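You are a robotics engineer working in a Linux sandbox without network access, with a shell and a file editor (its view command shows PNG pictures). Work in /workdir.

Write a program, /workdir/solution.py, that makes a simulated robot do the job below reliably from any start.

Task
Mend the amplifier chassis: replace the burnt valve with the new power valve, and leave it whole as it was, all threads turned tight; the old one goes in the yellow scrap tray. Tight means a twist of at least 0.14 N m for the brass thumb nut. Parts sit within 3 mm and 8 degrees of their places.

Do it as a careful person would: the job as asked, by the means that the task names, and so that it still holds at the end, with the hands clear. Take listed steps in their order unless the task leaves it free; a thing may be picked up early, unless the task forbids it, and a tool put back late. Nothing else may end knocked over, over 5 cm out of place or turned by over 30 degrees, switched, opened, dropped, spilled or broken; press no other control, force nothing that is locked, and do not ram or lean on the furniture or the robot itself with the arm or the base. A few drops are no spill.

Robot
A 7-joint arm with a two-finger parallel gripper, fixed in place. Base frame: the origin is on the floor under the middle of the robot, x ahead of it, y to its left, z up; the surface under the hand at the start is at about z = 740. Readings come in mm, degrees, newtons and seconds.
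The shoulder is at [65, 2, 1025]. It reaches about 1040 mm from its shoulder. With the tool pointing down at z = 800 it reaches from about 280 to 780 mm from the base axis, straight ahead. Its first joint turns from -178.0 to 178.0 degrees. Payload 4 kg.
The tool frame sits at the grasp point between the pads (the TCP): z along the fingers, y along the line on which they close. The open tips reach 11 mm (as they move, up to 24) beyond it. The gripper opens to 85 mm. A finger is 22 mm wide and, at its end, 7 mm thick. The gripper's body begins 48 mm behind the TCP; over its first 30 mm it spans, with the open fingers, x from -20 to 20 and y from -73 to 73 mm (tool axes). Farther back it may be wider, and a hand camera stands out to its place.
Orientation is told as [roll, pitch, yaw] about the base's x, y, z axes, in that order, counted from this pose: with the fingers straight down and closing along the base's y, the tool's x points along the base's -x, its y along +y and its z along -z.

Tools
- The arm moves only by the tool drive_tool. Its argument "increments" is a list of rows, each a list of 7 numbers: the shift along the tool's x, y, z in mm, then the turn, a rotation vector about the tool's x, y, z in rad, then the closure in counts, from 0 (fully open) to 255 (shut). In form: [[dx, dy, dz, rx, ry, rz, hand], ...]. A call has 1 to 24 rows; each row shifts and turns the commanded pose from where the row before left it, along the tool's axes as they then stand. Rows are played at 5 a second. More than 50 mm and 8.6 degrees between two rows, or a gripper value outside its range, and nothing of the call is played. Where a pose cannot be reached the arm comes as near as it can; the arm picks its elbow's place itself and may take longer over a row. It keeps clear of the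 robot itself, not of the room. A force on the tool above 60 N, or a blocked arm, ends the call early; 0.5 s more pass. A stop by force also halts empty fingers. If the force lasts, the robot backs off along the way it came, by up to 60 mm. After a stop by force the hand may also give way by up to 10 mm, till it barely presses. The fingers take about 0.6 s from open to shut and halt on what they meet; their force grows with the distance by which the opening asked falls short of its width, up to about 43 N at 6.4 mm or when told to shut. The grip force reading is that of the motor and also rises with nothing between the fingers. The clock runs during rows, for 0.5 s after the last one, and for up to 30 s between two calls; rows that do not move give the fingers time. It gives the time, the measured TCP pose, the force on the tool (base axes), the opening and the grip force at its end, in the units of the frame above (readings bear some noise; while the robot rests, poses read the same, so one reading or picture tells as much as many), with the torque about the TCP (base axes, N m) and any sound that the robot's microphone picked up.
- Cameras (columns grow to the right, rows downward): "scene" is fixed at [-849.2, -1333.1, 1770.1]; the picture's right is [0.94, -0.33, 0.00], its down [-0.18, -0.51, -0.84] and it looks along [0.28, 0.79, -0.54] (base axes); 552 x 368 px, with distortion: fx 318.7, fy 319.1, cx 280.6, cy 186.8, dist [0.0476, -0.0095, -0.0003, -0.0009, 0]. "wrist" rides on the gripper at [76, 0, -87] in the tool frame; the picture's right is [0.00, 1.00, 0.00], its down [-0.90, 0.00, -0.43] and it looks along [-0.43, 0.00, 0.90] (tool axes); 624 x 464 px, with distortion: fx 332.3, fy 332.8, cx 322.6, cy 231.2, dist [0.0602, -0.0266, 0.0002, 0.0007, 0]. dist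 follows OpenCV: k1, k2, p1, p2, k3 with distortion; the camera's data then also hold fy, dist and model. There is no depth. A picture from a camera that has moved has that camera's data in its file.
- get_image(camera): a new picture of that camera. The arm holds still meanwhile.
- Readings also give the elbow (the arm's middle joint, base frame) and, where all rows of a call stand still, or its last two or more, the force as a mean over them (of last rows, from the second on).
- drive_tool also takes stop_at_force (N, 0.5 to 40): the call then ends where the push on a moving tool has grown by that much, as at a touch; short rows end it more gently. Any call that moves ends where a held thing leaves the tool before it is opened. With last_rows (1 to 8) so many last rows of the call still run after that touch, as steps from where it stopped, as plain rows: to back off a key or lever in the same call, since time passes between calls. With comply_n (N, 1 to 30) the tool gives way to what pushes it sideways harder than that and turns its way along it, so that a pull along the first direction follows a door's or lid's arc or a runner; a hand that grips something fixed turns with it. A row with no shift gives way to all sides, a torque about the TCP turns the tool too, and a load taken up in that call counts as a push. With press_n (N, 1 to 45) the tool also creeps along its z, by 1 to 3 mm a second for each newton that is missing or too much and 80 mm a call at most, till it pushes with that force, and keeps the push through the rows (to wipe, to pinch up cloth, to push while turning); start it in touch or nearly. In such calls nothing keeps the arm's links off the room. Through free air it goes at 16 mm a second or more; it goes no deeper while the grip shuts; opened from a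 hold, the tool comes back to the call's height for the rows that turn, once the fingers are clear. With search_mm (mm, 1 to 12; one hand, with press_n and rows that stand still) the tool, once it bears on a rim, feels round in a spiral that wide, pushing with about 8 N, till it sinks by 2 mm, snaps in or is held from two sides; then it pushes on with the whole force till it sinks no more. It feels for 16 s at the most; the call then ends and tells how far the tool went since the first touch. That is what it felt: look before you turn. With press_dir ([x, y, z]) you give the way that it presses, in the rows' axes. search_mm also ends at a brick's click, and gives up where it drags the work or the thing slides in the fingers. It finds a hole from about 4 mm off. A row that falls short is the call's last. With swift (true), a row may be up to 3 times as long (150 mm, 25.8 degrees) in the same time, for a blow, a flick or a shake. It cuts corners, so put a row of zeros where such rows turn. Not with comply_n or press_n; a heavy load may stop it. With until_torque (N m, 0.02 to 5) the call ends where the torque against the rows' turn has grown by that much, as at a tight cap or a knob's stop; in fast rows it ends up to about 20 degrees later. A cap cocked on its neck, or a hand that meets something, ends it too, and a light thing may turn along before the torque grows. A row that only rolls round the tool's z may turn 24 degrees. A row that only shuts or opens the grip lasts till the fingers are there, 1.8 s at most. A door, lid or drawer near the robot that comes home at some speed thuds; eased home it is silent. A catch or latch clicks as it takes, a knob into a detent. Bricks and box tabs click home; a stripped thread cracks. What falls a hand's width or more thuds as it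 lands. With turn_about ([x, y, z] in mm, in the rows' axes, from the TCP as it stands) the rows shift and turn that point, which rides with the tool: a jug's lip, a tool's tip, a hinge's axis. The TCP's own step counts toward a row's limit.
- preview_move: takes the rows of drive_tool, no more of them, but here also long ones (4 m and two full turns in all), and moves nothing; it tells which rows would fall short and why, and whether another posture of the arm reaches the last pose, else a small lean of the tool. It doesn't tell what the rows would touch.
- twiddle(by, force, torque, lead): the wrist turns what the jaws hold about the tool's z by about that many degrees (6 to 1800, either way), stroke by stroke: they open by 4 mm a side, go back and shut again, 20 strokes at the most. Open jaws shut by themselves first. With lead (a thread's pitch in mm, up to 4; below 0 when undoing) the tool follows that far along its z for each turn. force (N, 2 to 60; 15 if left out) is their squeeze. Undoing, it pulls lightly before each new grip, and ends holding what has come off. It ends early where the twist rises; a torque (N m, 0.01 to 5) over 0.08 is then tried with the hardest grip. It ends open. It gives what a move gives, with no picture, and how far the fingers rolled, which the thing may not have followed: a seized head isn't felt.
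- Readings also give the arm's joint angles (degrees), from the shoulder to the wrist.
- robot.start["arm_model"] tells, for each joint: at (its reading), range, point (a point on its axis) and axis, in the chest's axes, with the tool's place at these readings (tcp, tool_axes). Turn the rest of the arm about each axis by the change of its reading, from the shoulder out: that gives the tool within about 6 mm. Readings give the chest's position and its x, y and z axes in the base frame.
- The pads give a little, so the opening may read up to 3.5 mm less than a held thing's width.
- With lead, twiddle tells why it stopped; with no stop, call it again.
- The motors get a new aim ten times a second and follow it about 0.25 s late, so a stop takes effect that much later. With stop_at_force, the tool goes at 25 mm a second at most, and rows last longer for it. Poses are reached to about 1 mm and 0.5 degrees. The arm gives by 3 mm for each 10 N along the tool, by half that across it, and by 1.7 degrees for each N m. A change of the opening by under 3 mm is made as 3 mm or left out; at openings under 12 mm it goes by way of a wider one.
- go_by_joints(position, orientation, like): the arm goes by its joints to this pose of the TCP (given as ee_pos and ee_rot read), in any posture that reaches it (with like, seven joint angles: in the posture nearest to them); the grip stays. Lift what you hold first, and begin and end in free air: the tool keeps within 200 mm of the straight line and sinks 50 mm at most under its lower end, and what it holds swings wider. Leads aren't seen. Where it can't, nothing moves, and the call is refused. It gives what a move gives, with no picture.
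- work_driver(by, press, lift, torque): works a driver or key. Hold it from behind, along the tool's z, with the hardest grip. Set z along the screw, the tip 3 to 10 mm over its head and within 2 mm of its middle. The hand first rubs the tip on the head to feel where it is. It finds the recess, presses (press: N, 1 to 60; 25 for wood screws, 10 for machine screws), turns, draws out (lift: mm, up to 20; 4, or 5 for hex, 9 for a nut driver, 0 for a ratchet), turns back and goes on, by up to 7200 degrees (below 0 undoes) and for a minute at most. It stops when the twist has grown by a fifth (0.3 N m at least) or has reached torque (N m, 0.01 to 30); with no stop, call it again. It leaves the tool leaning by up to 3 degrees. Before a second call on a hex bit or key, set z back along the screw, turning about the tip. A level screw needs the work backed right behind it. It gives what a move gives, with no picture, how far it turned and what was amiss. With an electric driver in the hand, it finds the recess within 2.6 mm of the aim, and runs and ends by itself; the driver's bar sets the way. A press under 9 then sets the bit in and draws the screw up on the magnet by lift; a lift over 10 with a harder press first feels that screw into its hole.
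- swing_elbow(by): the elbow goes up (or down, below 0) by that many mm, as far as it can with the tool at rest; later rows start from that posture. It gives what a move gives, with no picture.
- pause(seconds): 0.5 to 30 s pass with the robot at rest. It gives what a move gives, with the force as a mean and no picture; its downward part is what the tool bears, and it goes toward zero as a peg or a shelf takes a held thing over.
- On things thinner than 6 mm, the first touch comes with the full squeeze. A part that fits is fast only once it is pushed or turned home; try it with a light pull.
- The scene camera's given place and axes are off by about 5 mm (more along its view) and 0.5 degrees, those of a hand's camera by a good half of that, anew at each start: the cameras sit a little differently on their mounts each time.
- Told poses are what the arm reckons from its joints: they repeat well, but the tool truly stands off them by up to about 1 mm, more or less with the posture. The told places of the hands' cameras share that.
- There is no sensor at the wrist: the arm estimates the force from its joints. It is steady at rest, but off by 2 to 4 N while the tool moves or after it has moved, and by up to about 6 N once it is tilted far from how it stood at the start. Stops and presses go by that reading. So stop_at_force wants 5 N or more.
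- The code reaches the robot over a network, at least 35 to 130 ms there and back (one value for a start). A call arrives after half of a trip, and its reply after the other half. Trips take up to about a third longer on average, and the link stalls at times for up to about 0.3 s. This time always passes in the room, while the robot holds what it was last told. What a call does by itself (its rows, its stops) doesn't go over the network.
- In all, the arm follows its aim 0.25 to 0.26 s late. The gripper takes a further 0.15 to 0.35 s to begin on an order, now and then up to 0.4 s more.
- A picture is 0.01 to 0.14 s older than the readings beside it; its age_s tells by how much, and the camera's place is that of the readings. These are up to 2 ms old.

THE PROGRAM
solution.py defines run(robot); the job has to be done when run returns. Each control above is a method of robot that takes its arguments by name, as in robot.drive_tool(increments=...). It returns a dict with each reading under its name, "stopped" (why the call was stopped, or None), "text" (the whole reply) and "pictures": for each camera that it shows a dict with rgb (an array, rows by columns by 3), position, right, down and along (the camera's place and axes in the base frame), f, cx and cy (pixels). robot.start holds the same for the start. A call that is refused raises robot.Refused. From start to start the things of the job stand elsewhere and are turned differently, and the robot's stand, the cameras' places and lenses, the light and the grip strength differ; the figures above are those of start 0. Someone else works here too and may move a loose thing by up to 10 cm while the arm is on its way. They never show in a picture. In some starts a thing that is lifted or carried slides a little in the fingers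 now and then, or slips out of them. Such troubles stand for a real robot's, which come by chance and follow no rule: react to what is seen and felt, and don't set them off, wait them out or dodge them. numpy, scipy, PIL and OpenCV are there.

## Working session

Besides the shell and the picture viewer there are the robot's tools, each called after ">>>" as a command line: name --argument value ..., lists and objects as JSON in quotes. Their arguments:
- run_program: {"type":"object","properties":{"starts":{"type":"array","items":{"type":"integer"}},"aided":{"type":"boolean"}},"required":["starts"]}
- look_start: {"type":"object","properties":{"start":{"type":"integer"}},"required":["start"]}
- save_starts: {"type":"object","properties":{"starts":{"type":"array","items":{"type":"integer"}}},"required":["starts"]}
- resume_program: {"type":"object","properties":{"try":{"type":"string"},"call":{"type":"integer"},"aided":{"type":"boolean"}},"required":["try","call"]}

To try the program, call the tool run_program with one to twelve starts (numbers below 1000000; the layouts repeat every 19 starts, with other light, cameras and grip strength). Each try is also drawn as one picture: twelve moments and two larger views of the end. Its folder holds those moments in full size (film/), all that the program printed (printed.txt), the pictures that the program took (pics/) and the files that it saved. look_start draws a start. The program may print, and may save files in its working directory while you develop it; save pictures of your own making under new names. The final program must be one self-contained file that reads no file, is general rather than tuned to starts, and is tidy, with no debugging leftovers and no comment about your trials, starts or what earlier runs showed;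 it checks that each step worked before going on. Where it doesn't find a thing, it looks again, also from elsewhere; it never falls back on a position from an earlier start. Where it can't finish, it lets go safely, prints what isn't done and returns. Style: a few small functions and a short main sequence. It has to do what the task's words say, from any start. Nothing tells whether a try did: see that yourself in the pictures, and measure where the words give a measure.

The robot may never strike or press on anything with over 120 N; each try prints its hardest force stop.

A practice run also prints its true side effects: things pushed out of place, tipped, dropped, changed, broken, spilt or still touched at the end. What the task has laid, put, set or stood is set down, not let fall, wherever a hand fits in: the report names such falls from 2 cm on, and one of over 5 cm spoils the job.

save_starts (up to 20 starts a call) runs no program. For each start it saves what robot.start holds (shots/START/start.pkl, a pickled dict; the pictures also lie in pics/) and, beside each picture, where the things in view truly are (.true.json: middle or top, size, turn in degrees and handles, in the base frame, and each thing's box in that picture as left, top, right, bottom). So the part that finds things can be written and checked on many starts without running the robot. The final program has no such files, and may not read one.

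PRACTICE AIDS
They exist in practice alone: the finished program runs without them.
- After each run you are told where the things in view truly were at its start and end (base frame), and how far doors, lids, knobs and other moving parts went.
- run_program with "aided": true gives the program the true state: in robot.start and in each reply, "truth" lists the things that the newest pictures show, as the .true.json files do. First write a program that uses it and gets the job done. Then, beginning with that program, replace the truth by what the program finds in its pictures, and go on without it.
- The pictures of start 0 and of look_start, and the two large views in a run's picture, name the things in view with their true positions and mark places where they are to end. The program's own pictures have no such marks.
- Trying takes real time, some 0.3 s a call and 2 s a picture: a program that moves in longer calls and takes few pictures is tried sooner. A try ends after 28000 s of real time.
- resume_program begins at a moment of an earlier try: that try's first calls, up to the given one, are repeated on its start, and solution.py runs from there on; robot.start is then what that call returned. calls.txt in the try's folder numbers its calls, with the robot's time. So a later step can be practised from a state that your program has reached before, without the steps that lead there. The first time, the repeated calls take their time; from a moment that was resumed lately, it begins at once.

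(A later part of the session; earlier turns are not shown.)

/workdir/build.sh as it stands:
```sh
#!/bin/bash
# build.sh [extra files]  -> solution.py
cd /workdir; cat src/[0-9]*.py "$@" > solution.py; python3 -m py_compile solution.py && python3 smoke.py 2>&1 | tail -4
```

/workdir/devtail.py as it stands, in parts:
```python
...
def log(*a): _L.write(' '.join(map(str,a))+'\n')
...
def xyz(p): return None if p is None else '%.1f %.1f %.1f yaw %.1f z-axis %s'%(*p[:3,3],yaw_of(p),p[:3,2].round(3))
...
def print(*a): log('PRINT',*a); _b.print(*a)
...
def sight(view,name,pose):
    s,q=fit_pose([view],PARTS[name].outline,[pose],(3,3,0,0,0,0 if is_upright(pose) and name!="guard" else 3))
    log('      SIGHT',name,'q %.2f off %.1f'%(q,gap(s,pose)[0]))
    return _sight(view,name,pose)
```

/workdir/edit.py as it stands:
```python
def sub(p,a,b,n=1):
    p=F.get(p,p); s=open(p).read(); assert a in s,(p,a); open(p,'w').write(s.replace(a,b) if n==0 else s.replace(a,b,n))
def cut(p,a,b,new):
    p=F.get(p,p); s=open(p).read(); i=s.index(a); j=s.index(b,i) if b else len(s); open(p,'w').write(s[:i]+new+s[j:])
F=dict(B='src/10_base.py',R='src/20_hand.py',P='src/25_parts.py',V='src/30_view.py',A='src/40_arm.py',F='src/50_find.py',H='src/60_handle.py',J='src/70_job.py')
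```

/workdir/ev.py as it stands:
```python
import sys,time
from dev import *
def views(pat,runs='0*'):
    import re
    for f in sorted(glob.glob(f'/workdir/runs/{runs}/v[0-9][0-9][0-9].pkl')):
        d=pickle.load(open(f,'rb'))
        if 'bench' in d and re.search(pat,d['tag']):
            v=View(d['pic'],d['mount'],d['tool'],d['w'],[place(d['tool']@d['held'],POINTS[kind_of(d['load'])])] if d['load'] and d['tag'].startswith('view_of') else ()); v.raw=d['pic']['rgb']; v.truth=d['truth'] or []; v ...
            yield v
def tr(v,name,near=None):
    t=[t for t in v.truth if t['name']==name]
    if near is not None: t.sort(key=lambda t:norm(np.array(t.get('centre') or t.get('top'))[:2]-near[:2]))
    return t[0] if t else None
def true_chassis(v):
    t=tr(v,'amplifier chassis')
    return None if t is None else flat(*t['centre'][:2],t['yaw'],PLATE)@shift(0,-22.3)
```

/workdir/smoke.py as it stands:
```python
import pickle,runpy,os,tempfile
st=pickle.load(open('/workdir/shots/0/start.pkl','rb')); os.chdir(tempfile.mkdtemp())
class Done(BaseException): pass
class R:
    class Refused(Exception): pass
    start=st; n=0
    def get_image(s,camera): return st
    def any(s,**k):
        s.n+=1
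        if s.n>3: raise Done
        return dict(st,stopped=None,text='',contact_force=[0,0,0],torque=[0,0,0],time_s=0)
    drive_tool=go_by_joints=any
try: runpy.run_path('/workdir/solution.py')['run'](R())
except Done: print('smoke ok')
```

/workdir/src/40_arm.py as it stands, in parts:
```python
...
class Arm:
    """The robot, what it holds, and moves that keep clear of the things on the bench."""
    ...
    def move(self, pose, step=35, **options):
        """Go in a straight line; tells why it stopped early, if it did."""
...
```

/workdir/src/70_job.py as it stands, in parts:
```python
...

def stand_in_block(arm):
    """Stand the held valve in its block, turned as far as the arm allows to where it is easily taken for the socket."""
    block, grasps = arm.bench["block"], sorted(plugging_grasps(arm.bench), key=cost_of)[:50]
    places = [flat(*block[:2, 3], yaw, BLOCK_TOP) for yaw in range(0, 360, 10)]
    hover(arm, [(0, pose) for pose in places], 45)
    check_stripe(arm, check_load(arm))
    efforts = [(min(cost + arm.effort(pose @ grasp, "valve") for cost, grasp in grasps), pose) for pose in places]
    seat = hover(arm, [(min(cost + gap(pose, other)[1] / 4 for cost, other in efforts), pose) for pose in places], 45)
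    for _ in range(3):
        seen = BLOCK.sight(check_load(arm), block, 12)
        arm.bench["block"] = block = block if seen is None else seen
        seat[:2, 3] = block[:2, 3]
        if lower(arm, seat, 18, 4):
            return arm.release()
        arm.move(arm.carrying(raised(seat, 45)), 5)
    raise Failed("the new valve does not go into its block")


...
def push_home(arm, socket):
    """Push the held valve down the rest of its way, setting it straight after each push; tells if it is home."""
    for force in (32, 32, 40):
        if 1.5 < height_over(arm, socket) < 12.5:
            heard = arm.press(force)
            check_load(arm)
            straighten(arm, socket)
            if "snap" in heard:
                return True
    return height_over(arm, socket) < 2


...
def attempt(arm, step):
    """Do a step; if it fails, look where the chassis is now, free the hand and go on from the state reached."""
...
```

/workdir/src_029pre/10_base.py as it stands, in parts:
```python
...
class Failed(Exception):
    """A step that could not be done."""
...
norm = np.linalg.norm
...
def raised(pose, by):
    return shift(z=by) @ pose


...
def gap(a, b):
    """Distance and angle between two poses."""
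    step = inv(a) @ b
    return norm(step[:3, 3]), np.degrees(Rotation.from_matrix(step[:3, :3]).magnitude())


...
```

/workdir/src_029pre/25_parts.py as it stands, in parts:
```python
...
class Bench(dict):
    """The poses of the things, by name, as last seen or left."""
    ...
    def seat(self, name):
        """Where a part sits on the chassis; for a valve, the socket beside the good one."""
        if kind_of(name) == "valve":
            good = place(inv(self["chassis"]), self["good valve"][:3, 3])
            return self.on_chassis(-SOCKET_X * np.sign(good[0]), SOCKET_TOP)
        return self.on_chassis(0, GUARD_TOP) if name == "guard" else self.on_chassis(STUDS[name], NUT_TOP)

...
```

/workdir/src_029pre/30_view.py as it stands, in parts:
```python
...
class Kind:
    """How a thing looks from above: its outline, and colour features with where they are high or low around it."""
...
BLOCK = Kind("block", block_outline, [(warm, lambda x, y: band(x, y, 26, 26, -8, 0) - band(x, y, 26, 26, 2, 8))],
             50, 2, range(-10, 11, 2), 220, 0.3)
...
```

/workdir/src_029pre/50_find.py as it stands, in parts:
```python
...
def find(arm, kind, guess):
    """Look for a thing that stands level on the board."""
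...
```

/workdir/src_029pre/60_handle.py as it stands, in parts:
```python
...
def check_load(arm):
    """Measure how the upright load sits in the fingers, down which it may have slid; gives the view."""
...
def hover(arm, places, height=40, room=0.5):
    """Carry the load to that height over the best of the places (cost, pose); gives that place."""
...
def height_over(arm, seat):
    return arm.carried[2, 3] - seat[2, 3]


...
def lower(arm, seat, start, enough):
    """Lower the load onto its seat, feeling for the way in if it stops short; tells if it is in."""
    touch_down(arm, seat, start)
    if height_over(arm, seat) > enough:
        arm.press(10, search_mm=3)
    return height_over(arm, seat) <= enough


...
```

```bash
cd /workdir; cat > e4.py <<'EOF'
from edit import *
sub('J','''    for force in (32, 32, 40):
        if 1.5 < height_over(arm, socket) < 12.5:
''','''    for force, highest in ((32, 12.5), (32, 8), (40, 8)):
        if 1.5 < height_over(arm, socket) < highest:
''')
EOF
python3 e4.py; cat dev.py | head -60; cat > t97.py <<'EOF'
from ev import *
import itertools
n=0
last={}
for v in views('check_load<stand_in_block','0[23][0-9]_*'):
    if int(v.id[:3])<23: continue
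    b=Bench(v.d['bench']); blk=b['block']
    s=BLOCK.sight(v,blk,12)
    run,i=v.id.split(':')
    off=norm((v.d['tool']@v.d['held'])[:2,3]-blk[:2,3])
    print(v.id,'%.0f'%off,None if s is None else '%.1f'%gap(s,blk)[0],end=' | ')
EOF
OMP_NUM_THREADS=1 python3 t97.py
```

```text
import pickle,glob
exec(''.join(open(f).read() for f in sorted(glob.glob('/workdir/src/[0-9]*.py'))))
_View=View
def View(pic,mount,tool,w,extra=()):
    v=_View(pic,mount,[place(tool,list(product(*zip(a,b)))) for a,b in finger_boxes(w)]+list(extra)); v.tool=tool; return v
np.set_printoptions(precision=2,suppress=True,linewidth=160)
def tool_of(p,r):
    T=shift(*p); T[:3,:3]=Rotation.from_euler('xyz',r,degrees=True).as_matrix(); return T@DOWN
def old(run,i,mount=np.zeros(6),w=85.3):
    p,r,pic,tr=pickle.load(open(f'/workdir/runs/{run}/v{i:02d}.pkl','rb'))
    v=View(pic,mount,tool_of(p,r),w); v.raw=pic['rgb']; return v
def draw(v,curves,sc=3,crop=None,col=(0,255,0),raw=True,pad=25,size=None):
    px=[v.pixels(c) for c in curves]
    im=np.uint8(v.raw if raw else np.nan_to_num(v.rgb,nan=255))[...,::-1]
    if crop is None:
        a=np.vstack(px); crop=(*np.maximum(a.min(0)-pad,0).astype(int),*np.minimum(a.max(0)+pad,(624,464)).astype(int))
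    x0,y0,x1,y1=crop
    if x1<=x0 or y1<=y0: x0,y0,x1,y1=0,0,624,464
    if size: sc=size/max(x1-x0,y1-y0)
    im=cv2.resize(im[y0:y1,x0:x1],None,fx=sc,fy=sc,interpolation=cv2.INTER_CUBIC)
    for p in px:
        for q in ((p-(x0,y0)+.5)*sc-.5): cv2.circle(im,(int(q[0]*8),int(q[1]*8)),8,col,-1,cv2.LINE_AA,3)
    return im
def sheet(ims,cols,out='/workdir/pics/a.png'):
    h=max(i.shape[0] for i in ims);w=max(i.shape[1] for i in ims)
    W=np.zeros((h*((len(ims)+cols-1)//cols),w*cols,3),np.uint8)
    for k,i in enumerate(ims): W[k//cols*h:k//cols*h+i.shape[0],k%cols*w:k%cols*w+i.shape[1]]=i
    cv2.imwrite(out,W)
from truths import things
def shot(i):
    s=pickle.load(open(f'/workdir/shots/{i}/start.pkl','rb')); pic=s['pictures']['wrist']
    v=View(pic,np.zeros(6),tool_of(s['ee_pos'],s['ee_rot']),s['gripper_width']); v.raw=pic['rgb']; return v
def true_board(i):
    tr,y=things(i%19)['yellow scrap tray inside'][0]
    return flat(*tr[:2],y)@shift(-222,75)
def load(run,i,mount=None):
    d=pickle.load(open(glob.glob(f'/workdir/runs/{run}*')[0]+f'/v{i:03d}.pkl','rb')) if '_' not in run else pickle.load(open(f'/workdir/runs/{run}/v{i:03d}.pkl','rb'))
    v=View(d['pic'],d['mount'] if mount is None else mount,d['tool'],d['w']); v.raw=d['pic']['rgb']; v.truth=d['truth']; v.tag=d['tag']; v.w=d['w']; return v
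def nviews(run): return len(glob.glob(f'/workdir/runs/{run}/v[0-9][0-9][0-9].pkl'))
def plot(x,ys,w=450,h=200,ymax=255,xr=None):
    im=np.full((h,w,3),255,np.uint8); xr=xr or (x.min(),x.max())
    ys=np.asarray(ys).reshape(len(x),-1)
    for k in range(ys.shape[1]):
        ok=np.isfinite(ys[:,k]); cv2.polylines(im,[np.int32(np.c_[(x[ok]-xr[0])/(xr[1]-xr[0])*w,h-ys[ok,k]/ymax*h])],False,[(0,0,255),(0,160,0),(255,0,0),(0,0,0)][k%4])
    return im
023_start153:013 0 3.0 | 023_start155:017 1 5.2 | 023_start157:018 0 6.2 | 023_start158:014 0 3.5 | 023_start160:019 0 2.1 | 023_start160:026 0 0.5 | 023_start161:014 0 5.7 | 023_start161:021 0 0.5 | 023_start162:077 1 4.4 | 023_start163:014 1 2.5 | 023_start163:021 1 0.5 | 025_start164:015 1 4.0 | 025_start165:019 0 9.8 | 025_start165:026 1 0.8 | 025_start166:014 0 3.7 | 025_start166:021 0 0.8 | 025_start166:028 1 0.7 | 025_start167:015 0 4.9 | 025_start168:017 0 2.8 | 025_start168:024 1 0.8 | 025_start169:019 0 1.6 | 025_start170:019 1 2.3 | 025_start172:014 1 5.1 | 025_start174:017 1 2.6 | 026_start176:026 1 3.3 | 026_start177:013 0 3.9 | 026_start177:078 0 0.4 | 026_start177:084 0 0.4 | 026_start177:090 0 0.1 | 026_start177:098 1 0.2 | 026_start177:105 0 0.3 | 026_start177:113 1 0.2 | 026_start178:037 1 0.9 | 026_start178:044 0 2.3 | 026_start179:019 0 2.6 | 026_start179:024 1 1.2 | 026_start180:014 1 1.6 | 026_start180:045 1 0.8 | 026_start182:014 1 2.9 | 026_start182:021 1 0.2 | 026_start183:015 1 2.3 | 026_start184:022 1 3.3 | 026_start184:029 0 0.4 | 026_start185:015 1 8.4 | 026_start186:034 0 1.8 | 026_start187:018 0 4.4 | 026_start187:034 1 0.9 | 027_start188:016 1 3.6 | 027_start189:017 0 5.1 | 027_start191:014 1 1.5 | 027_start191:015 0 0.6 | 027_start193:017 1 5.4 | 027_start195:017 1 1.8 | 027_start196:015 0 4.7 |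 027_start202:015 1 4.1 | 027_start203:018 0 2.6 | 028_start202:014 0 3.2 | 028_start202:015 0 4.5 | 028_start205:013 0 2.9 | 028_start205:014 0 2.7 | 028_start207:017 1 3.5 | 028_start207:018 0 3.4 | 028_start208:017 1 2.0 | 028_start208:018 1 1.9 | 028_start208:028 1 1.0 | 028_start208:029 1 0.5 | 028_start210:013 1 5.2 | 028_start210:014 1 5.8 | 028_start212:017 0 4.0 | 028_start212:018 1 3.8 | 028_start214:024 0 7.4 | 028_start214:025 1 7.4 | 028_start222:018 1 3.5 | 028_start222:019 1 4.4 | 028_start222:029 0 0.2 | 028_start222:030 0 0.8 | 028_start222:056 0 0.7 | 028_start222:061 1 1.0 | 028_start222:062 0 0.8 | 028_start223:014 0 2.6 | 028_start223:015 0 2.4 | 028_start224:013 1 2.3 | 028_start224:014 0 2.3 | 028_start226:017 1 3.3 | 028_start226:018 0 2.9 | 028_start227:017 0 4.7 | 028_start227:018 0 5.3 | 028_start227:052 1 0.5 | 028_start227:053 1 0.8 | 029_start202:013 1 4.3 | 029_start202:014 0 4.1 | 029_start207:017 1 2.8 | 029_start207:018 1 3.1 | 029_start214:018 0 7.5 | 029_start214:019 0 7.5 | 029_start222:017 0 3.5 | 029_start222:018 0 3.5 | 029_start222:028 1 0.5 | 029_start222:029 0 None | 029_start226:016 1 3.5 | 029_start226:017 0 3.1 | 029_start227:018 1 5.7 | 029_start227:019 1 5.5 | 029_start227:027 1 0.3 | 029_start227:028 1 0.3 | 029_start227:054 0 0.6 | 029_start227:055 1 1.0 | 029_start231:022 0 2.3 | 029_start231:023 0 1.9 | 029_start233:017 1 2.7 | 029_start233:018 0 2.6 | 029_start234:013 1 4.2 | 029_start234:014 0 4.5 | 030_start236:018 0 3.9 | 030_start236:019 1 4.0 | 030_start237:013 0 2.3 | 030_start237:014 0 4.6 | 030_start239:016 0 4.2 | 030_start239:017 1 3.6 | 030_start239:027 1 1.1 | 030_start239:028 0 1.6 | 030_start239:053 1 0.9 | 030_start239:054 0 1.4 | 030_start240:018 1 3.6 | 030_start240:019 1 4.4 | 030_start241:017 0 4.9 |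 030_start241:018 0 5.9 | 030_start241:028 1 0.2 | 030_start241:029 0 0.9 | 030_start242:013 1 2.5 | 030_start242:014 1 0.8 | 030_start243:016 0 7.8 | 030_start243:017 0 8.4 | 030_start244:017 0 2.3 | 030_start244:018 1 2.2 | 030_start244:028 1 0.3 | 030_start244:029 1 0.4 | 030_start245:018 1 2.2 | 030_start245:019 0 2.6 | 030_start246:017 0 2.1 | 030_start246:018 1 1.9 | 
```

```bash
cd /workdir; cat > e5.py <<'EOF'
from edit import *
sub('J','''        arm.bench["block"] = block = block if seen is None else seen
        seat[:2, 3] = block[:2, 3]
''','''        arm.bench["block"] = block = find(arm, BLOCK, block) if seen is None else seen
        seat[:2, 3] = block[:2, 3]
        if seen is None:
            hover(arm, [(0, seat)], 45)
''')
EOF
python3 e5.py; cat > dev_block.py <<'EOF'
_ks=Kind.sight
def _ks2(self,view,guess,half):
    r=_ks(self,view,guess,half)
    if self.name=='block':
        log('   BLOCK',_sys._getframe(1).f_code.co_name,xyz(r))
        if _sys._getframe(1).f_code.co_name=='stand_in_block': return None
    return r
Kind.sight=_ks2
_rn=remove_nut
def remove_nut(arm,name): raise SystemExit
def run(robot):
    arm=Arm(robot,Bench())
    attempt(arm,survey); attempt(arm,ready_spare); print('ready')
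EOF
./build.sh devtail.py dev_block.py
```

```text
Trouble: the arm fell short of its pose.
smoke ok
```

>>> run_program --starts '[236,241,243]' --aided true

```text
start 236: the program ran to its end; ended at 951 s after 463 calls; force stops 0; side effects: none; picture: runs/031_start236/film.png
truly, at the start (base frame, mm): amplifier chassis middle [512.0, 375.0, 829.0], turned -14.0 degrees; red valve guard middle [506.0, 353.0, 885.0], turned -14.0 degrees; power valve middle [479.0, 360.0, 841.0], turned -14.0 degrees; power valve middle [809.0, 246.0, 765.0], turned 26.0 degrees; brass thumb nut middle [438.0, 370.0, 900.0], turned -14.0 degrees; brass thumb nut middle [574.0, 336.0, 900.0], turned -14.0 degrees; burnt valve middle [533.0, 347.0, 841.0], turned -14.0 degrees; yellow scrap tray inside top [675.0, 119.0, 754.0], turned -45.0 degrees
truly, at the end (base frame, mm): amplifier chassis middle [512.0, 375.0, 829.0], turned -14.0 degrees; red valve guard middle [506.0, 353.0, 885.0], turned -14.0 degrees; power valve middle [479.0, 360.0, 841.0], turned -14.0 degrees; power valve middle [759.0, 225.0, 798.0], turned -158.0 degrees; burnt valve middle [533.0, 347.0, 841.0], turned -14.0 degrees; yellow scrap tray inside top [675.0, 119.0, 754.0], turned -45.0 degrees; yellow scrap tray middle [675.0, 119.0, 762.0], turned -45.0 degrees; amplifier board middle [572.0, 329.0, 753.0], turned -45.0 degrees; amplifier leaflet middle [803.0, 502.0, 873.0], turned -51.0 degrees; ukulele neck middle [598.0, 368.0, 493.0], turned -45.0 degrees
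truly, parts that move: brown carton right bottom flap turns from 90 (shut) to 0 (open) degrees: 1 at the start, 1 to 1 on the way, 1 at the end; brown carton left bottom flap turns from 90 (shut) to 0 (open) degrees: -1.1 at the start, -1.1 to -1.1 on the way, -1.1 at the end
Trouble: the new valve slipped out of the fingers.
ready

start 241: the program ran to its end; ended at 445 s after 201 calls; force stops 0; side effects: none; picture: runs/031_start241/film.png
truly, at the start (base frame, mm): amplifier chassis middle [384.0, -478.0, 829.0], turned -143.0 degrees; red valve guard middle [370.0, -460.0, 885.0], turned -143.0 degrees; power valve middle [392.0, -443.0, 841.0], turned -143.0 degrees; power valve middle [215.0, -837.0, 765.0], turned 81.0 degrees; brass thumb nut middle [426.0, -417.0, 900.0], turned -143.0 degrees; burnt valve middle [348.0, -477.0, 841.0], turned -143.0 degrees; yellow scrap tray inside top [97.0, -705.0, 754.0], turned -133.0 degrees
truly, at the end (base frame, mm): amplifier chassis middle [384.0, -478.0, 829.0], turned -143.0 degrees; red valve guard middle [370.0, -460.0, 885.0], turned -143.0 degrees; power valve middle [392.0, -443.0, 841.0], turned -143.0 degrees; power valve middle [207.0, -784.0, 798.0], turned 167.0 degrees; burnt valve middle [348.0, -477.0, 841.0], turned -143.0 degrees; yellow scrap tray inside top [97.0, -705.0, 754.0], turned -133.0 degrees; yellow scrap tray middle [97.0, -705.0, 762.0], turned -133.0 degrees; amplifier board middle [303.0, -593.0, 753.0], turned -133.0 degrees; amplifier leaflet middle [534.0, -764.0, 873.0], turned -136.0 degrees
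ready

start 243: the program ran to its end; ended at 128 s after 58 calls; force stops 0; side effects: none; picture: runs/031_start243/film.png
truly, at the start (base frame, mm): amplifier chassis middle [624.0, 257.0, 829.0], turned -44.0 degrees; red valve guard middle [608.0, 240.0, 885.0], turned -44.0 degrees; power valve middle [588.0, 260.0, 841.0], turned -44.0 degrees; power valve middle [761.0, -99.0, 765.0], turned -1.0 degrees; brass thumb nut middle [659.0, 192.0, 900.0], turned -44.0 degrees; burnt valve middle [629.0, 221.0, 841.0], turned -44.0 degrees; yellow scrap tray inside top [561.0, -89.0, 754.0], turned -89.0 degrees; yellow scrap tray middle [561.0, -89.0, 762.0], turned -89.0 degrees
truly, at the end (base frame, mm): amplifier chassis middle [624.0, 257.0, 829.0], turned -44.0 degrees; red valve guard middle [608.0, 240.0, 885.0], turned -44.0 degrees; power valve middle [588.0, 260.0, 841.0], turned -44.0 degrees; power valve middle [695.0, -71.0, 798.0], turned -4.0 degrees; burnt valve middle [629.0, 221.0, 841.0], turned -44.0 degrees; yellow scrap tray inside top [561.0, -89.0, 754.0], turned -89.0 degrees; yellow scrap tray middle [561.0, -89.0, 762.0], turned -89.0 degrees; amplifier board middle [633.0, 134.0, 753.0], turned -89.0 degrees; amplifier leaflet middle [937.0, 143.0, 873.0], turned -84.0 degrees
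truly, parts that move: brown carton right bottom flap turns from 90 (shut) to 0 (open) degrees: 1 at the start, 1 to 1 on the way, 1 at the end
ready
```

```bash
cd /workdir; for r in 236 241 243; do echo == $r; grep -E "BLOCK|PRINT|LOCATED|look.*(find<stand|lookouts<find<)|touch_down|press<" runs/031_start$r/log.txt | sed -E 's/stopped in row.*//; s/q \[.*\]//' | cut -c1-140; done | head -150
```

```text
== 236
  [look 2] view_of<lookouts<find<survey
LOCATED new valve chassis [298. -13. -39.] board [193. 116.  16.] tilt 92
PRINT Trouble: the new valve slipped out of the fingers.
  [look 14] view_of<lookouts<find<find_chassis
LOCATED new valve chassis [345. -54. -39.] board [255. 106.  16.] tilt 92
LOCATED new valve chassis [ 121. -127.  -39.] board [102. -74.  16.] tilt 92
   BLOCK stand_in_block 759.6 225.4 766.5 yaw -44.8 z-axis [0. 0. 1.]
  [look 25] view_of<lookouts<find<stand_in_block
   BLOCK find None
  [look 26] view_of<lookouts<find<stand_in_block
   BLOCK find None
  [look 27] view_of<lookouts<find<stand_in_block
   BLOCK find None
  [look 28] view_of<lookouts<find<stand_in_block
   BLOCK find None
  [look 29] view_of<lookouts<find<stand_in_block
   BLOCK find 759.3 227.5 766.5 yaw -45.0 z-axis [0. 0. 1.]
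  [look 30] view_of<find<stand_in_block<put_by
   BLOCK find None
  [look 31] view_of<lookouts<find<stand_in_block
   BLOCK find 758.7 226.4 766.5 yaw -45.0 z-axis [0. 0. 1.]
  [look 32] view_of<find<stand_in_block<put_by
   BLOCK find 759.2 226.2 766.5 yaw -44.8 z-axis [0. 0. 1.]
    t277 W330 move<settle<touch_down [743.8, 227.1, 840.9] [0.4, -52.1, -0.1] F [-1.7, 2.5, -0.2] Tz -0.04 w 26.7  
    t278 W331 by_joints<settle<touch_down [744.1, 226.8, 841.6] [0.5, -52.1, -0.1] F [-1.9, 2.3, -0.2] Tz 0.0 w 26.7  
    t280 W334 move<touch_down<lower [743.8, 226.2, 829.2] [0.3, -52.5, 0.0] F [-1.2, 2.4, 2.3] Tz -0.05 w 26.7  
    t298 W361 press<lower<stand_in_block [738.6, 224.1, 826.3] [1.2, -55.6, -2.1] F [-2.7, 2.2, 10.9] Tz -0.18 w 27.3 
    t299 W363 by_joints<press<lower [738.9, 224.2, 827.5] [1.2, -55.5, -2.1] F [-1.7, 1.7, 2.5] Tz -0.21 w 27.3  
   BLOCK stand_in_block 760.0 225.6 766.5 yaw -44.5 z-axis [0. 0. 1.]
  [look 34] view_of<lookouts<find<stand_in_block
   BLOCK find None
  [look 35] view_of<lookouts<find<stand_in_block
   BLOCK find None
  [look 36] view_of<lookouts<find<stand_in_block
   BLOCK find None
  [look 37] view_of<lookouts<find<stand_in_block
   BLOCK find None
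  [look 38] view_of<lookouts<find<stand_in_block
   BLOCK find 759.9 227.1 766.5 yaw -44.7 z-axis [0. 0. 1.]
  [look 39] view_of<find<stand_in_block<put_by
   BLOCK find None
  [look 40] view_of<lookouts<find<stand_in_block
   BLOCK find 758.8 226.2 766.5 yaw -45.0 z-axis [0. 0. 1.]
  [look 41] view_of<find<stand_in_block<put_by
   BLOCK find None
  [look 42] view_of<lookouts<find<stand_in_block
   BLOCK find None
  [look 43] view_of<lookouts<find<stand_in_block
   BLOCK find 760.3 225.9 766.5 yaw -44.9 z-axis [0. 0. 1.]
  [look 44] view_of<find<stand_in_block<put_by
   BLOCK find None
  [look 45] view_of<lookouts<find<stand_in_block
   BLOCK find None
  [look 46] view_of<lookouts<find<stand_in_block
   BLOCK find None
LOCATED new valve chassis [-171.   61.  -39.] board [-245.  -65.   16.] tilt 92
   BLOCK stand_in_block 760.1 226.6 766.5 yaw -44.7 z-axis [0. 0. 1.]
  [look 53] view_of<lookouts<find<stand_in_block
   BLOCK find 718.1 106.1 766.5 yaw -44.7 z-axis [0. 0. 1.]
  [look 54] view_of<find<stand_in_block<put_by
   BLOCK find None
  [look 55] view_of<lookouts<find<stand_in_block
   BLOCK find None
  [look 56] view_of<lookouts<find<stand_in_block
   BLOCK find None
  [look 57] view_of<lookouts<find<stand_in_block
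   BLOCK find None
  [look 58] view_of<lookouts<find<stand_in_block
   BLOCK find 760.1 227.6 766.5 yaw -45.0 z-axis [0. 0. 1.]
  [look 59] view_of<find<stand_in_block<put_by
   BLOCK find None
  [look 60] view_of<lookouts<find<stand_in_block
   BLOCK find 759.0 226.1 766.5 yaw -45.0 z-axis [0. 0. 1.]
  [look 61] view_of<find<stand_in_block<put_by
   BLOCK find None
  [look 62] view_of<lookouts<find<stand_in_block
   BLOCK find 681.8 70.8 766.5 yaw -45.6 z-axis [0. 0. 1.]
  [look 63] view_of<find<stand_in_block<put_by
   BLOCK find None
  [look 64] view_of<lookouts<find<stand_in_block
   BLOCK find 760.7 226.3 766.5 yaw -45.2 z-axis [0. 0. 1.]
  [look 65] view_of<find<stand_in_block<put_by
   BLOCK find None
  [look 66] view_of<lookouts<find<stand_in_block
   BLOCK find None
  [look 67] view_of<lookouts<find<stand_in_block
   BLOCK find None
LOCATED new valve chassis [-131.  129.  -39.] board [-246.   14.   16.] tilt 92
   BLOCK stand_in_block 760.1 227.0 766.5 yaw -44.5 z-axis [0. 0. 1.]
  [look 74] view_of<lookouts<find<stand_in_block
   BLOCK find 718.3 105.9 766.5 yaw -44.5 z-axis [0. 0. 1.]
  [look 75] view_of<find<stand_in_block<put_by
   BLOCK find None
  [look 76] view_of<lookouts<find<stand_in_block
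   BLOCK find None
  [look 77] view_of<lookouts<find<stand_in_block
   BLOCK find None
  [look 78] view_of<lookouts<find<stand_in_block
   BLOCK find None
  [look 79] view_of<lookouts<find<stand_in_block
   BLOCK find 760.0 227.2 766.5 yaw -44.9 z-axis [0. 0. 1.]
  [look 80] view_of<find<stand_in_block<put_by
   BLOCK find None
  [look 81] view_of<lookouts<find<stand_in_block
   BLOCK find 759.1 226.0 766.5 yaw -45.0 z-axis [0. 0. 1.]
  [look 82] view_of<find<stand_in_block<put_by
   BLOCK find None
  [look 83] view_of<lookouts<find<stand_in_block
   BLOCK find 681.0 69.8 766.5 yaw -45.7 z-axis [0. 0. 1.]
  [look 84] view_of<find<stand_in_block<put_by
   BLOCK find None
  [look 85] view_of<lookouts<find<stand_in_block
   BLOCK find 760.9 225.6 766.5 yaw -44.6 z-axis [0. 0. 1.]
  [look 86] view_of<find<stand_in_block<put_by
   BLOCK find None
  [look 87] view_of<lookouts<find<stand_in_block
   BLOCK find None
  [look 88] view_of<lookouts<find<stand_in_block
   BLOCK find None
LOCATED new valve chassis [-133.  129.  -39.] board [-248.   13.   16.] tilt 92
   BLOCK stand_in_block 759.8 226.8 766.5 yaw -44.8 z-axis [0. 0. 1.]
  [look 95] view_of<lookouts<find<stand_in_block
   BLOCK find 758.8 225.8 766.5 yaw -44.6 z-axis [0. 0. 1.]
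    t780 W880 move<settle<touch_down [750.9, 212.1, 837.7] [0.2, -54.3, 59.8] F [-2.5, 0.3, 0.0] Tz 0.04 w 26.7  
    t781 W880 by_joints<settle<touch_down [750.9, 212.1, 838.2] [0.2, -54.2, 59.9] F [-2.5, 0.4, -0.1] Tz 0.04 w 26.7  
    t784 W883 move<touch_down<lower [751.2, 212.4, 820.6] [0.1, -54.3, 60.0] F [-2.8, 0.6, 4.3] Tz 0.02 w 26.7  
LOCATED new valve chassis [275. -64. -38.] board [201.  60.  16.] tilt 0
   BLOCK stand_in_block 759.1 225.6 766.5 yaw -44.8 z-axis [0. 0. 1.]
  [look 107] view_of<lookouts<find<stand_in_block
   BLOCK find 758.9 225.4 766.5 yaw -44.8 z-axis [0. 0. 1.]
    t923 W1006 move<settle<touch_down [758.7, 220.9, 845.1] [0.2, -20.2, 80.3] F [-0.3, 2.0, -2.1] Tz 0.19 w 27.9  
    t925 W1007 by_joints<settle<touch_down [758.6, 220.9, 845.6] [0.2, -20.2, 80.3] F [-1.0, 1.4, -1.6] Tz 0.18 w 27.9  
    t928 W1010 move<touch_down<lower [757.9, 220.0, 825.9] [0.2, -20.2, 80.3] F [-1.5, 0.3, 0.8] Tz 0.27 w 27.9  
LOCATED new valve chassis [277. -65. -38.] board [202.  60.  16.] tilt 0
PRINT ready
== 241
  [look 2] view_of<lookouts<find<survey
LOCATED new valve chassis [376. 186. -39.] board [261.  73.  16.] tilt 92
LOCATED new valve chassis [192.  57. -39.] board [ 58. -23.  16.] tilt 92
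   BLOCK stand_in_block 206.3 -784.6 766.5 yaw -132.8 z-axis [0. 0. 1.]
  [look 19] view_of<lookouts<find<stand_in_block
   BLOCK find 206.5 -784.8 766.5 yaw -133.2 z-axis [0. 0. 1.]
    t204 W237 move<settle<touch_down [214.2, -772.7, 845.8] [0.5, -41.9, -120.1] F [0.3, 0.7, -0.3] Tz -0.1 w 26.8  
    t205 W238 by_joints<settle<touch_down [214.3, -772.6, 845.7] [0.5, -41.8, -120.2] F [0.1, 0.3, 0.0] Tz -0.11 w 26.8  
    t208 W243 move<touch_down<lower [214.8, -772.9, 832.2] [0.4, -41.9, -120.1] F [-1.0, 2.7, 1.5] Tz 0.04 w 26.8  
    t225 W271 press<lower<stand_in_block [216.2, -771.7, 831.3] [0.6, -43.1, -120.9] F [-4.5, -4.7, 5.3] Tz -0.2 w 27.2 
    t226 W273 by_joints<press<lower [216.2, -771.7, 832.2] [0.5, -43.1, -120.8] F [0.1, -0.8, 0.4] Tz -0.2 w 27.2  
   BLOCK stand_in_block 206.5 -784.7 766.5 yaw -133.0 z-axis [0. 0. 1.]
  [look 21] view_of<lookouts<find<stand_in_block
```

```bash
cd /workdir; cat > e6.py <<'EOF'
from edit import *
cut('J','''    for _ in range(3):
        seen = BLOCK.sight(check_load(arm), block, 12)''','''        if lower(arm, seat, 18, 4):''','''    for _ in range(3):
        seat[:2, 3] = sight_block(arm)[:2, 3]
''')
sub('J','''def stand_in_block(arm):''','''def sight_block(arm):
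    """The block's pose as seen past the valve that is held over it, from higher up if need be."""
    for _ in range(4):
        block = BLOCK.sight(check_load(arm), arm.bench["block"], 12)
        if block is not None:
            arm.bench["block"] = block
            return block
        arm.move(raised(arm.pose, 20))
    raise Failed("the block is not where it should be")


def stand_in_block(arm):''')
EOF
python3 e6.py; sed -n '/^def sight_block/,/^def put_by/p' src/70_job.py; cat > dev_block.py <<'EOF'
_ks=Kind.sight; _C=[0]
def _ks2(self,view,guess,half):
    r=_ks(self,view,guess,half)
    if self.name=='block':
        log('   BLOCK',_sys._getframe(1).f_code.co_name,xyz(r)); _C[0]+=1
        if _C[0]%4: return None
    return r
Kind.sight=_ks2
def run(robot):
    arm=Arm(robot,Bench())
    attempt(arm,survey); attempt(arm,ready_spare); print('ready')
EOF
./build.sh devtail.py dev_block.py
```

```text
def sight_block(arm):
    """The block's pose as seen past the valve that is held over it, from higher up if need be."""
    for _ in range(4):
        block = BLOCK.sight(check_load(arm), arm.bench["block"], 12)
        if block is not None:
            arm.bench["block"] = block
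            return block
        arm.move(raised(arm.pose, 20))
    raise Failed("the block is not where it should be")


def stand_in_block(arm):
    """Stand the held valve in its block, turned as far as the arm allows to where it is easily taken for the socket."""
    block, grasps = arm.bench["block"], sorted(plugging_grasps(arm.bench), key=cost_of)[:50]
    places = [flat(*block[:2, 3], yaw, BLOCK_TOP) for yaw in range(0, 360, 10)]
    hover(arm, [(0, pose) for pose in places], 45)
    check_stripe(arm, check_load(arm))
    efforts = [(min(cost + arm.effort(pose @ grasp, "valve") for cost, grasp in grasps), pose) for pose in places]
    seat = hover(arm, [(min(cost + gap(pose, other)[1] / 4 for cost, other in efforts), pose) for pose in places], 45)
    for _ in range(3):
        seat[:2, 3] = sight_block(arm)[:2, 3]
        if lower(arm, seat, 18, 4):
            return arm.release()
        arm.move(arm.carrying(raised(seat, 45)), 5)
    raise Failed("the new valve does not go into its block")


def put_by(arm):
Trouble: the arm fell short of its pose.
smoke ok
```

>>> run_program --starts '[222,236,241,243,234]' --aided true

```text
start 222: the program ran to its end; ended at 341 s after 157 calls; force stops 0; side effects: none; picture: runs/032_start222/film.png
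truly, at the start (base frame, mm): amplifier chassis middle [384.0, -478.0, 829.0], turned -143.0 degrees; red valve guard middle [370.0, -460.0, 885.0], turned -143.0 degrees; power valve middle [392.0, -443.0, 841.0], turned -143.0 degrees; power valve middle [215.0, -837.0, 765.0], turned 81.0 degrees; brass thumb nut middle [426.0, -417.0, 900.0], turned -143.0 degrees; brass thumb nut middle [314.0, -502.0, 900.0], turned -143.0 degrees; burnt valve middle [348.0, -477.0, 841.0], turned -143.0 degrees; yellow scrap tray inside top [97.0, -705.0, 754.0], turned -133.0 degrees
truly, at the end (base frame, mm): amplifier chassis middle [384.0, -478.0, 829.0], turned -143.0 degrees; red valve guard middle [370.0, -460.0, 885.0], turned -143.0 degrees; power valve middle [392.0, -443.0, 841.0], turned -143.0 degrees; power valve middle [206.0, -784.0, 798.0], turned 165.0 degrees; burnt valve middle [348.0, -477.0, 841.0], turned -143.0 degrees; yellow scrap tray inside top [97.0, -705.0, 754.0], turned -133.0 degrees; yellow scrap tray middle [97.0, -705.0, 762.0], turned -133.0 degrees; amplifier board middle [303.0, -593.0, 753.0], turned -133.0 degrees; amplifier leaflet middle [534.0, -764.0, 873.0], turned -136.0 degrees
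truly, parts that move: brown carton right bottom flap turns from 90 (shut) to 0 (open) degrees: 1 at the start, 1 to 1 on the way, 1 at the end
ready

start 236: the program ran to its end; ended at 337 s after 163 calls; force stops 0; side effects: none; picture: runs/032_start236/film.png
truly, at the start (base frame, mm): amplifier chassis middle [512.0, 375.0, 829.0], turned -14.0 degrees; red valve guard middle [506.0, 353.0, 885.0], turned -14.0 degrees; power valve middle [479.0, 360.0, 841.0], turned -14.0 degrees; power valve middle [809.0, 246.0, 765.0], turned 26.0 degrees; brass thumb nut middle [438.0, 370.0, 900.0], turned -14.0 degrees; brass thumb nut middle [574.0, 336.0, 900.0], turned -14.0 degrees; burnt valve middle [533.0, 347.0, 841.0], turned -14.0 degrees; yellow scrap tray inside top [675.0, 119.0, 754.0], turned -45.0 degrees
truly, at the end (base frame, mm): amplifier chassis middle [512.0, 375.0, 829.0], turned -14.0 degrees; red valve guard middle [506.0, 353.0, 885.0], turned -14.0 degrees; power valve middle [479.0, 360.0, 841.0], turned -14.0 degrees; power valve middle [760.0, 226.0, 798.0], turned -115.0 degrees; burnt valve middle [533.0, 347.0, 841.0], turned -14.0 degrees; yellow scrap tray inside top [675.0, 119.0, 754.0], turned -45.0 degrees; yellow scrap tray middle [675.0, 119.0, 762.0], turned -45.0 degrees; amplifier board middle [572.0, 329.0, 753.0], turned -45.0 degrees; amplifier leaflet middle [803.0, 502.0, 873.0], turned -51.0 degrees; ukulele neck middle [598.0, 368.0, 493.0], turned -45.0 degrees
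truly, parts that move: brown carton right bottom flap turns from 90 (shut) to 0 (open) degrees: 1 at the start, 1 to 1 on the way, 1 at the end
ready

start 241: the program ran to its end; ended at 204 s after 86 calls; force stops 0; side effects: none; picture: runs/032_start241/film.png
truly, at the start (base frame, mm): amplifier chassis middle [384.0, -478.0, 829.0], turned -143.0 degrees; red valve guard middle [370.0, -460.0, 885.0], turned -143.0 degrees; power valve middle [392.0, -443.0, 841.0], turned -143.0 degrees; power valve middle [215.0, -837.0, 765.0], turned 81.0 degrees; brass thumb nut middle [426.0, -417.0, 900.0], turned -143.0 degrees; burnt valve middle [348.0, -477.0, 841.0], turned -143.0 degrees; yellow scrap tray inside top [97.0, -705.0, 754.0], turned -133.0 degrees
truly, at the end (base frame, mm): amplifier chassis middle [384.0, -478.0, 829.0], turned -143.0 degrees; red valve guard middle [370.0, -460.0, 885.0], turned -143.0 degrees; power valve middle [392.0, -443.0, 841.0], turned -143.0 degrees; power valve middle [207.0, -785.0, 798.0], turned 175.0 degrees; burnt valve middle [348.0, -477.0, 841.0], turned -143.0 degrees; yellow scrap tray inside top [97.0, -705.0, 754.0], turned -133.0 degrees; yellow scrap tray middle [97.0, -705.0, 762.0], turned -133.0 degrees; amplifier board middle [303.0, -593.0, 753.0], turned -133.0 degrees; amplifier leaflet middle [534.0, -764.0, 873.0], turned -136.0 degrees
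ready

start 243: the program ran to its end; ended at 253 s after 131 calls; force stops 0; side effects: none; picture: runs/032_start243/film.png
truly, at the start (base frame, mm): amplifier chassis middle [624.0, 257.0, 829.0], turned -44.0 degrees; red valve guard middle [608.0, 240.0, 885.0], turned -44.0 degrees; power valve middle [588.0, 260.0, 841.0], turned -44.0 degrees; power valve middle [761.0, -99.0, 765.0], turned -1.0 degrees; brass thumb nut middle [659.0, 192.0, 900.0], turned -44.0 degrees; burnt valve middle [629.0, 221.0, 841.0], turned -44.0 degrees; yellow scrap tray inside top [561.0, -89.0, 754.0], turned -89.0 degrees; yellow scrap tray middle [561.0, -89.0, 762.0], turned -89.0 degrees
truly, at the end (base frame, mm): amplifier chassis middle [624.0, 257.0, 829.0], turned -44.0 degrees; red valve guard middle [608.0, 240.0, 885.0], turned -44.0 degrees; power valve middle [588.0, 260.0, 841.0], turned -44.0 degrees; power valve middle [696.0, -70.0, 798.0], turned -41.0 degrees; brass thumb nut middle [659.0, 192.0, 900.0], turned -44.0 degrees; burnt valve middle [629.0, 221.0, 841.0], turned -44.0 degrees; yellow scrap tray inside top [561.0, -89.0, 754.0], turned -89.0 degrees; yellow scrap tray middle [561.0, -89.0, 762.0], turned -89.0 degrees; amplifier board middle [633.0, 134.0, 753.0], turned -89.0 degrees; amplifier leaflet middle [937.0, 143.0, 873.0], turned -84.0 degrees
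truly, parts that move: brown carton right bottom flap turns from 90 (shut) to 0 (open) degrees: 1 at the start, 1 to 1 on the way, 1 at the end; brown carton left bottom flap turns from 90 (shut) to 0 (open) degrees: -1.1 at the start, -1.1 to -1.1 on the way, -1.1 at the end
ready

start 234: the program ran to its end; ended at 178 s after 86 calls; force stops 0; side effects: none; picture: runs/032_start234/film.png
truly, at the start (base frame, mm): amplifier chassis middle [153.0, 527.0, 829.0], turned -43.0 degrees; red valve guard middle [138.0, 510.0, 885.0], turned -43.0 degrees; power valve middle [117.0, 529.0, 841.0], turned -43.0 degrees; power valve middle [437.0, 469.0, 765.0], turned 33.0 degrees; brass thumb nut middle [189.0, 463.0, 900.0], turned -43.0 degrees; burnt valve middle [158.0, 491.0, 841.0], turned -43.0 degrees; yellow scrap tray inside top [339.0, 355.0, 754.0], turned 122.0 degrees
truly, at the end (base frame, mm): amplifier chassis middle [153.0, 527.0, 829.0], turned -43.0 degrees; red valve guard middle [138.0, 510.0, 885.0], turned -43.0 degrees; power valve middle [117.0, 529.0, 841.0], turned -43.0 degrees; power valve middle [391.0, 436.0, 798.0], turned -38.0 degrees; brass thumb nut middle [189.0, 463.0, 900.0], turned -43.0 degrees; burnt valve middle [158.0, 491.0, 841.0], turned -43.0 degrees; yellow scrap tray inside top [339.0, 355.0, 754.0], turned 122.0 degrees; yellow scrap tray middle [339.0, 355.0, 762.0], turned 122.0 degrees; amplifier board middle [207.0, 549.0, 753.0], turned -48.0 degrees; amplifier leaflet middle [417.0, 749.0, 873.0], turned -42.0 degrees
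ready
```

```bash
cd /workdir; for r in 222 236 241 243 234; do echo == $r; grep -E "BLOCK|PRINT|LOCATED|move<touch_down|  press<| press<lower" runs/032_start$r/log.txt | sed -E 's/stopped in row.*//; s/q \[.*\]//; s/z-axis.*//; s/ F \[.*//' | cut -c1-110; done | head -150
```

```text
== 222
LOCATED new valve chassis [376. 186. -39.] board [255.  77.  16.] tilt 92
LOCATED new valve chassis [199.  58. -39.] board [ 59. -20.  16.] tilt 92
   BLOCK sight_block 205.2 -782.5 766.5 yaw -133.0 
   BLOCK sight_block 205.1 -783.7 766.5 yaw -133.0 
   BLOCK sight_block 205.1 -783.8 766.5 yaw -132.9 
   BLOCK sight_block 204.7 -783.7 766.5 yaw -133.2 
    t191 W194 move<touch_down<lower [214.3, -768.4, 827.2] [-0.1, -38.1, -120.0]
LOCATED new valve chassis [326. 159. -39.] board [201.  58.  16.] tilt 0
   BLOCK sight_block 205.4 -783.8 766.5 yaw -132.9 
   BLOCK sight_block 205.0 -784.0 766.5 yaw -133.0 
   BLOCK sight_block 205.5 -784.2 766.5 yaw -133.0 
   BLOCK sight_block 205.4 -784.3 766.5 yaw -132.9 
    t317 W297 move<touch_down<lower [198.2, -780.0, 829.7] [0.3, -24.5, -30.1]
LOCATED new valve chassis [328. 159. -39.] board [203.  58.  16.] tilt 0
PRINT ready
== 236
LOCATED new valve chassis [298. -12. -39.] board [193. 116.  16.] tilt 92
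LOCATED new valve chassis [  54. -107.  -39.] board [ 34. -92.  16.] tilt 92
   BLOCK sight_block 759.9 226.5 766.5 yaw -44.6 
   BLOCK sight_block 760.0 225.8 766.5 yaw -45.2 
   BLOCK sight_block 760.0 225.8 766.5 yaw -44.9 
   BLOCK sight_block None
LOCATED new valve chassis [  82. -107.  -39.] board [ 58. -77.  16.] tilt 92
   BLOCK sight_block 759.5 226.0 766.5 yaw -44.9 
   BLOCK sight_block 759.8 226.0 766.5 yaw -44.7 
   BLOCK sight_block 759.9 225.8 766.5 yaw -44.9 
   BLOCK sight_block None
LOCATED new valve chassis [  80. -107.  -39.] board [ 56. -78.  16.] tilt 92
   BLOCK sight_block 758.8 226.1 766.5 yaw -44.8 
   BLOCK sight_block 758.9 226.4 766.5 yaw -44.7 
   BLOCK sight_block 759.0 225.9 766.5 yaw -44.7 
   BLOCK sight_block 759.4 226.1 766.5 yaw -44.9 
    t314 W331 move<touch_down<lower [757.6, 213.1, 828.0] [-0.1, -42.5, 80.1]
LOCATED new valve chassis [277. -63. -38.] board [202.  62.  16.] tilt 0
PRINT ready
== 241
LOCATED new valve chassis [376. 186. -39.] board [261.  73.  16.] tilt 92
LOCATED new valve chassis [189.  56. -39.] board [ 54. -23.  16.] tilt 92
   BLOCK sight_block 207.2 -784.8 766.5 yaw -133.0 
   BLOCK sight_block 206.9 -784.7 766.5 yaw -132.8 
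   BLOCK sight_block 206.9 -784.6 766.5 yaw -133.1 
   BLOCK sight_block 207.0 -784.6 766.5 yaw -133.1 
    t178 W180 move<touch_down<lower [195.8, -780.9, 828.7] [-0.1, -43.1, -20.3]
LOCATED new valve chassis [328. 159. -38.] board [208.  54.  16.] tilt 0
PRINT ready
== 243
LOCATED new valve chassis [ 366. -162.  -39.] board [275. 124.  16.] tilt 92
   BLOCK sight_block 697.9 -69.7 766.5 yaw -89.5 
   BLOCK sight_block 697.7 -70.3 766.5 yaw -89.9 
   BLOCK sight_block 698.3 -69.8 766.5 yaw -89.2 
   BLOCK sight_block None
LOCATED new valve chassis [ 117. -141.  -39.] board [ 85. -38.  16.] tilt 92
   BLOCK sight_block 697.8 -69.9 766.5 yaw -89.6 
   BLOCK sight_block 698.2 -69.2 766.5 yaw -89.0 
   BLOCK sight_block None
   BLOCK sight_block None
LOCATED new valve chassis [ 135. -112.  -39.] board [76. -5. 16.] tilt 92
   BLOCK sight_block 697.8 -70.7 766.5 yaw -89.6 
   BLOCK sight_block 698.4 -71.0 766.5 yaw -89.6 
   BLOCK sight_block 698.1 -70.8 766.5 yaw -89.5 
   BLOCK sight_block 697.9 -70.5 766.5 yaw -89.3 
    t242 W268 move<touch_down<lower [687.7, -77.0, 825.9] [0.1, -33.4, 34.0]
LOCATED new valve chassis [ 278. -163.  -38.] board [213.  62.  16.] tilt 0
PRINT ready
== 234
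LOCATED new valve chassis [277. 165. -39.] board [238. 110.  16.] tilt 92
   BLOCK sight_block 389.0 437.6 766.5 yaw -47.8 
   BLOCK sight_block 389.1 437.1 766.5 yaw -48.0 
   BLOCK sight_block 389.2 437.4 766.5 yaw -47.4 
   BLOCK sight_block None
LOCATED new valve chassis [ 90. 159. -39.] board [53. 88. 16.] tilt 92
   BLOCK sight_block 389.0 436.4 766.5 yaw -48.0 
   BLOCK sight_block 388.9 436.7 766.5 yaw -47.9 
   BLOCK sight_block 389.0 436.5 766.5 yaw -48.0 
   BLOCK sight_block 389.3 437.0 766.5 yaw -47.8 
    t172 W184 move<touch_down<lower [391.9, 423.6, 822.9] [-0.6, -43.2, 95.8]
LOCATED new valve chassis [236. 118. -39.] board [201.  60.  16.] tilt 0
PRINT ready
```

```bash
cd /workdir; ./build.sh; cp -r src src_final1; wc solution.py; awk 'length>120{print FILENAME": "FNR}' solution.py; python3 -m pyflakes solution.py 2>&1 | head; python3 - <<'EOF'
import ast,re
s=open('solution.py').read(); t=ast.parse(s)
names=[]
for n in ast.walk(t):
    if isinstance(n,(ast.FunctionDef,ast.ClassDef)): names.append(n.name)
for n in t.body:
    if isinstance(n,ast.Assign):
        for x in ast.walk(n.targets[0]):
            if isinstance(x,ast.Name): names.append(x.id)
    if isinstance(n,(ast.Import,ast.ImportFrom)): names+= [a.asname or a.name for a in n.names]
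print('unused:',[n for n in set(names) if len(re.findall(r'\b'+n+r'\b',s))<2])
print('longest:',sorted(((n.end_lineno-n.lineno+1,n.name) for n in ast.walk(t) if isinstance(n,ast.FunctionDef)),reverse=True)[:6])
EOF
grep -n -E "open\(|truth|pickle|import os|print\(|#" solution.py | cut -c1-150; md5sum solution.py
```

```text
Trouble: the arm fell short of its pose.
smoke ok
 1837 11089 83773 solution.py
python3.13: No module named pyflakes
unused: ['run']
longest: [(27, 'calibrate'), (23, 'run'), (21, 'examine'), (21, 'choose'), (20, 'set_down'), (19, 'free_spots')]
29:# ---------------------------------------------------------------- geometry
134:# ---------------------------------------------------------------- the robot's shape and reach
262:# ---------------------------------------------------------------- the things of the job
275:# Board and chassis have x to the right and y to the back; the chassis has its origin between the studs.
276:# Nut and guard have their origin in their top face. A valve has it under its base, z up, the stripe toward -y.
459:# ---------------------------------------------------------------- pictures
728:# ---------------------------------------------------------------- moving the arm
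990:# ---------------------------------------------------------------- finding things
1106:# ---------------------------------------------------------------- finding loose parts
1233:# ---------------------------------------------------------------- ways to hold a part
1311:# ---------------------------------------------------------------- taking and setting down
1490:# ---------------------------------------------------------------- the new valve
1624:# ---------------------------------------------------------------- the burnt valve
1661:# ---------------------------------------------------------------- guard and nuts
1786:# ---------------------------------------------------------------- the job
1795:            print(f"Trouble: {failure}.")
1833:        print("The amplifier is mended.")
1835:        print("Not done: " + "; ".join(task for task, _ in steps) + ".")
ae21dd191769a33d1900ebb55a20c2bb  solution.py
```

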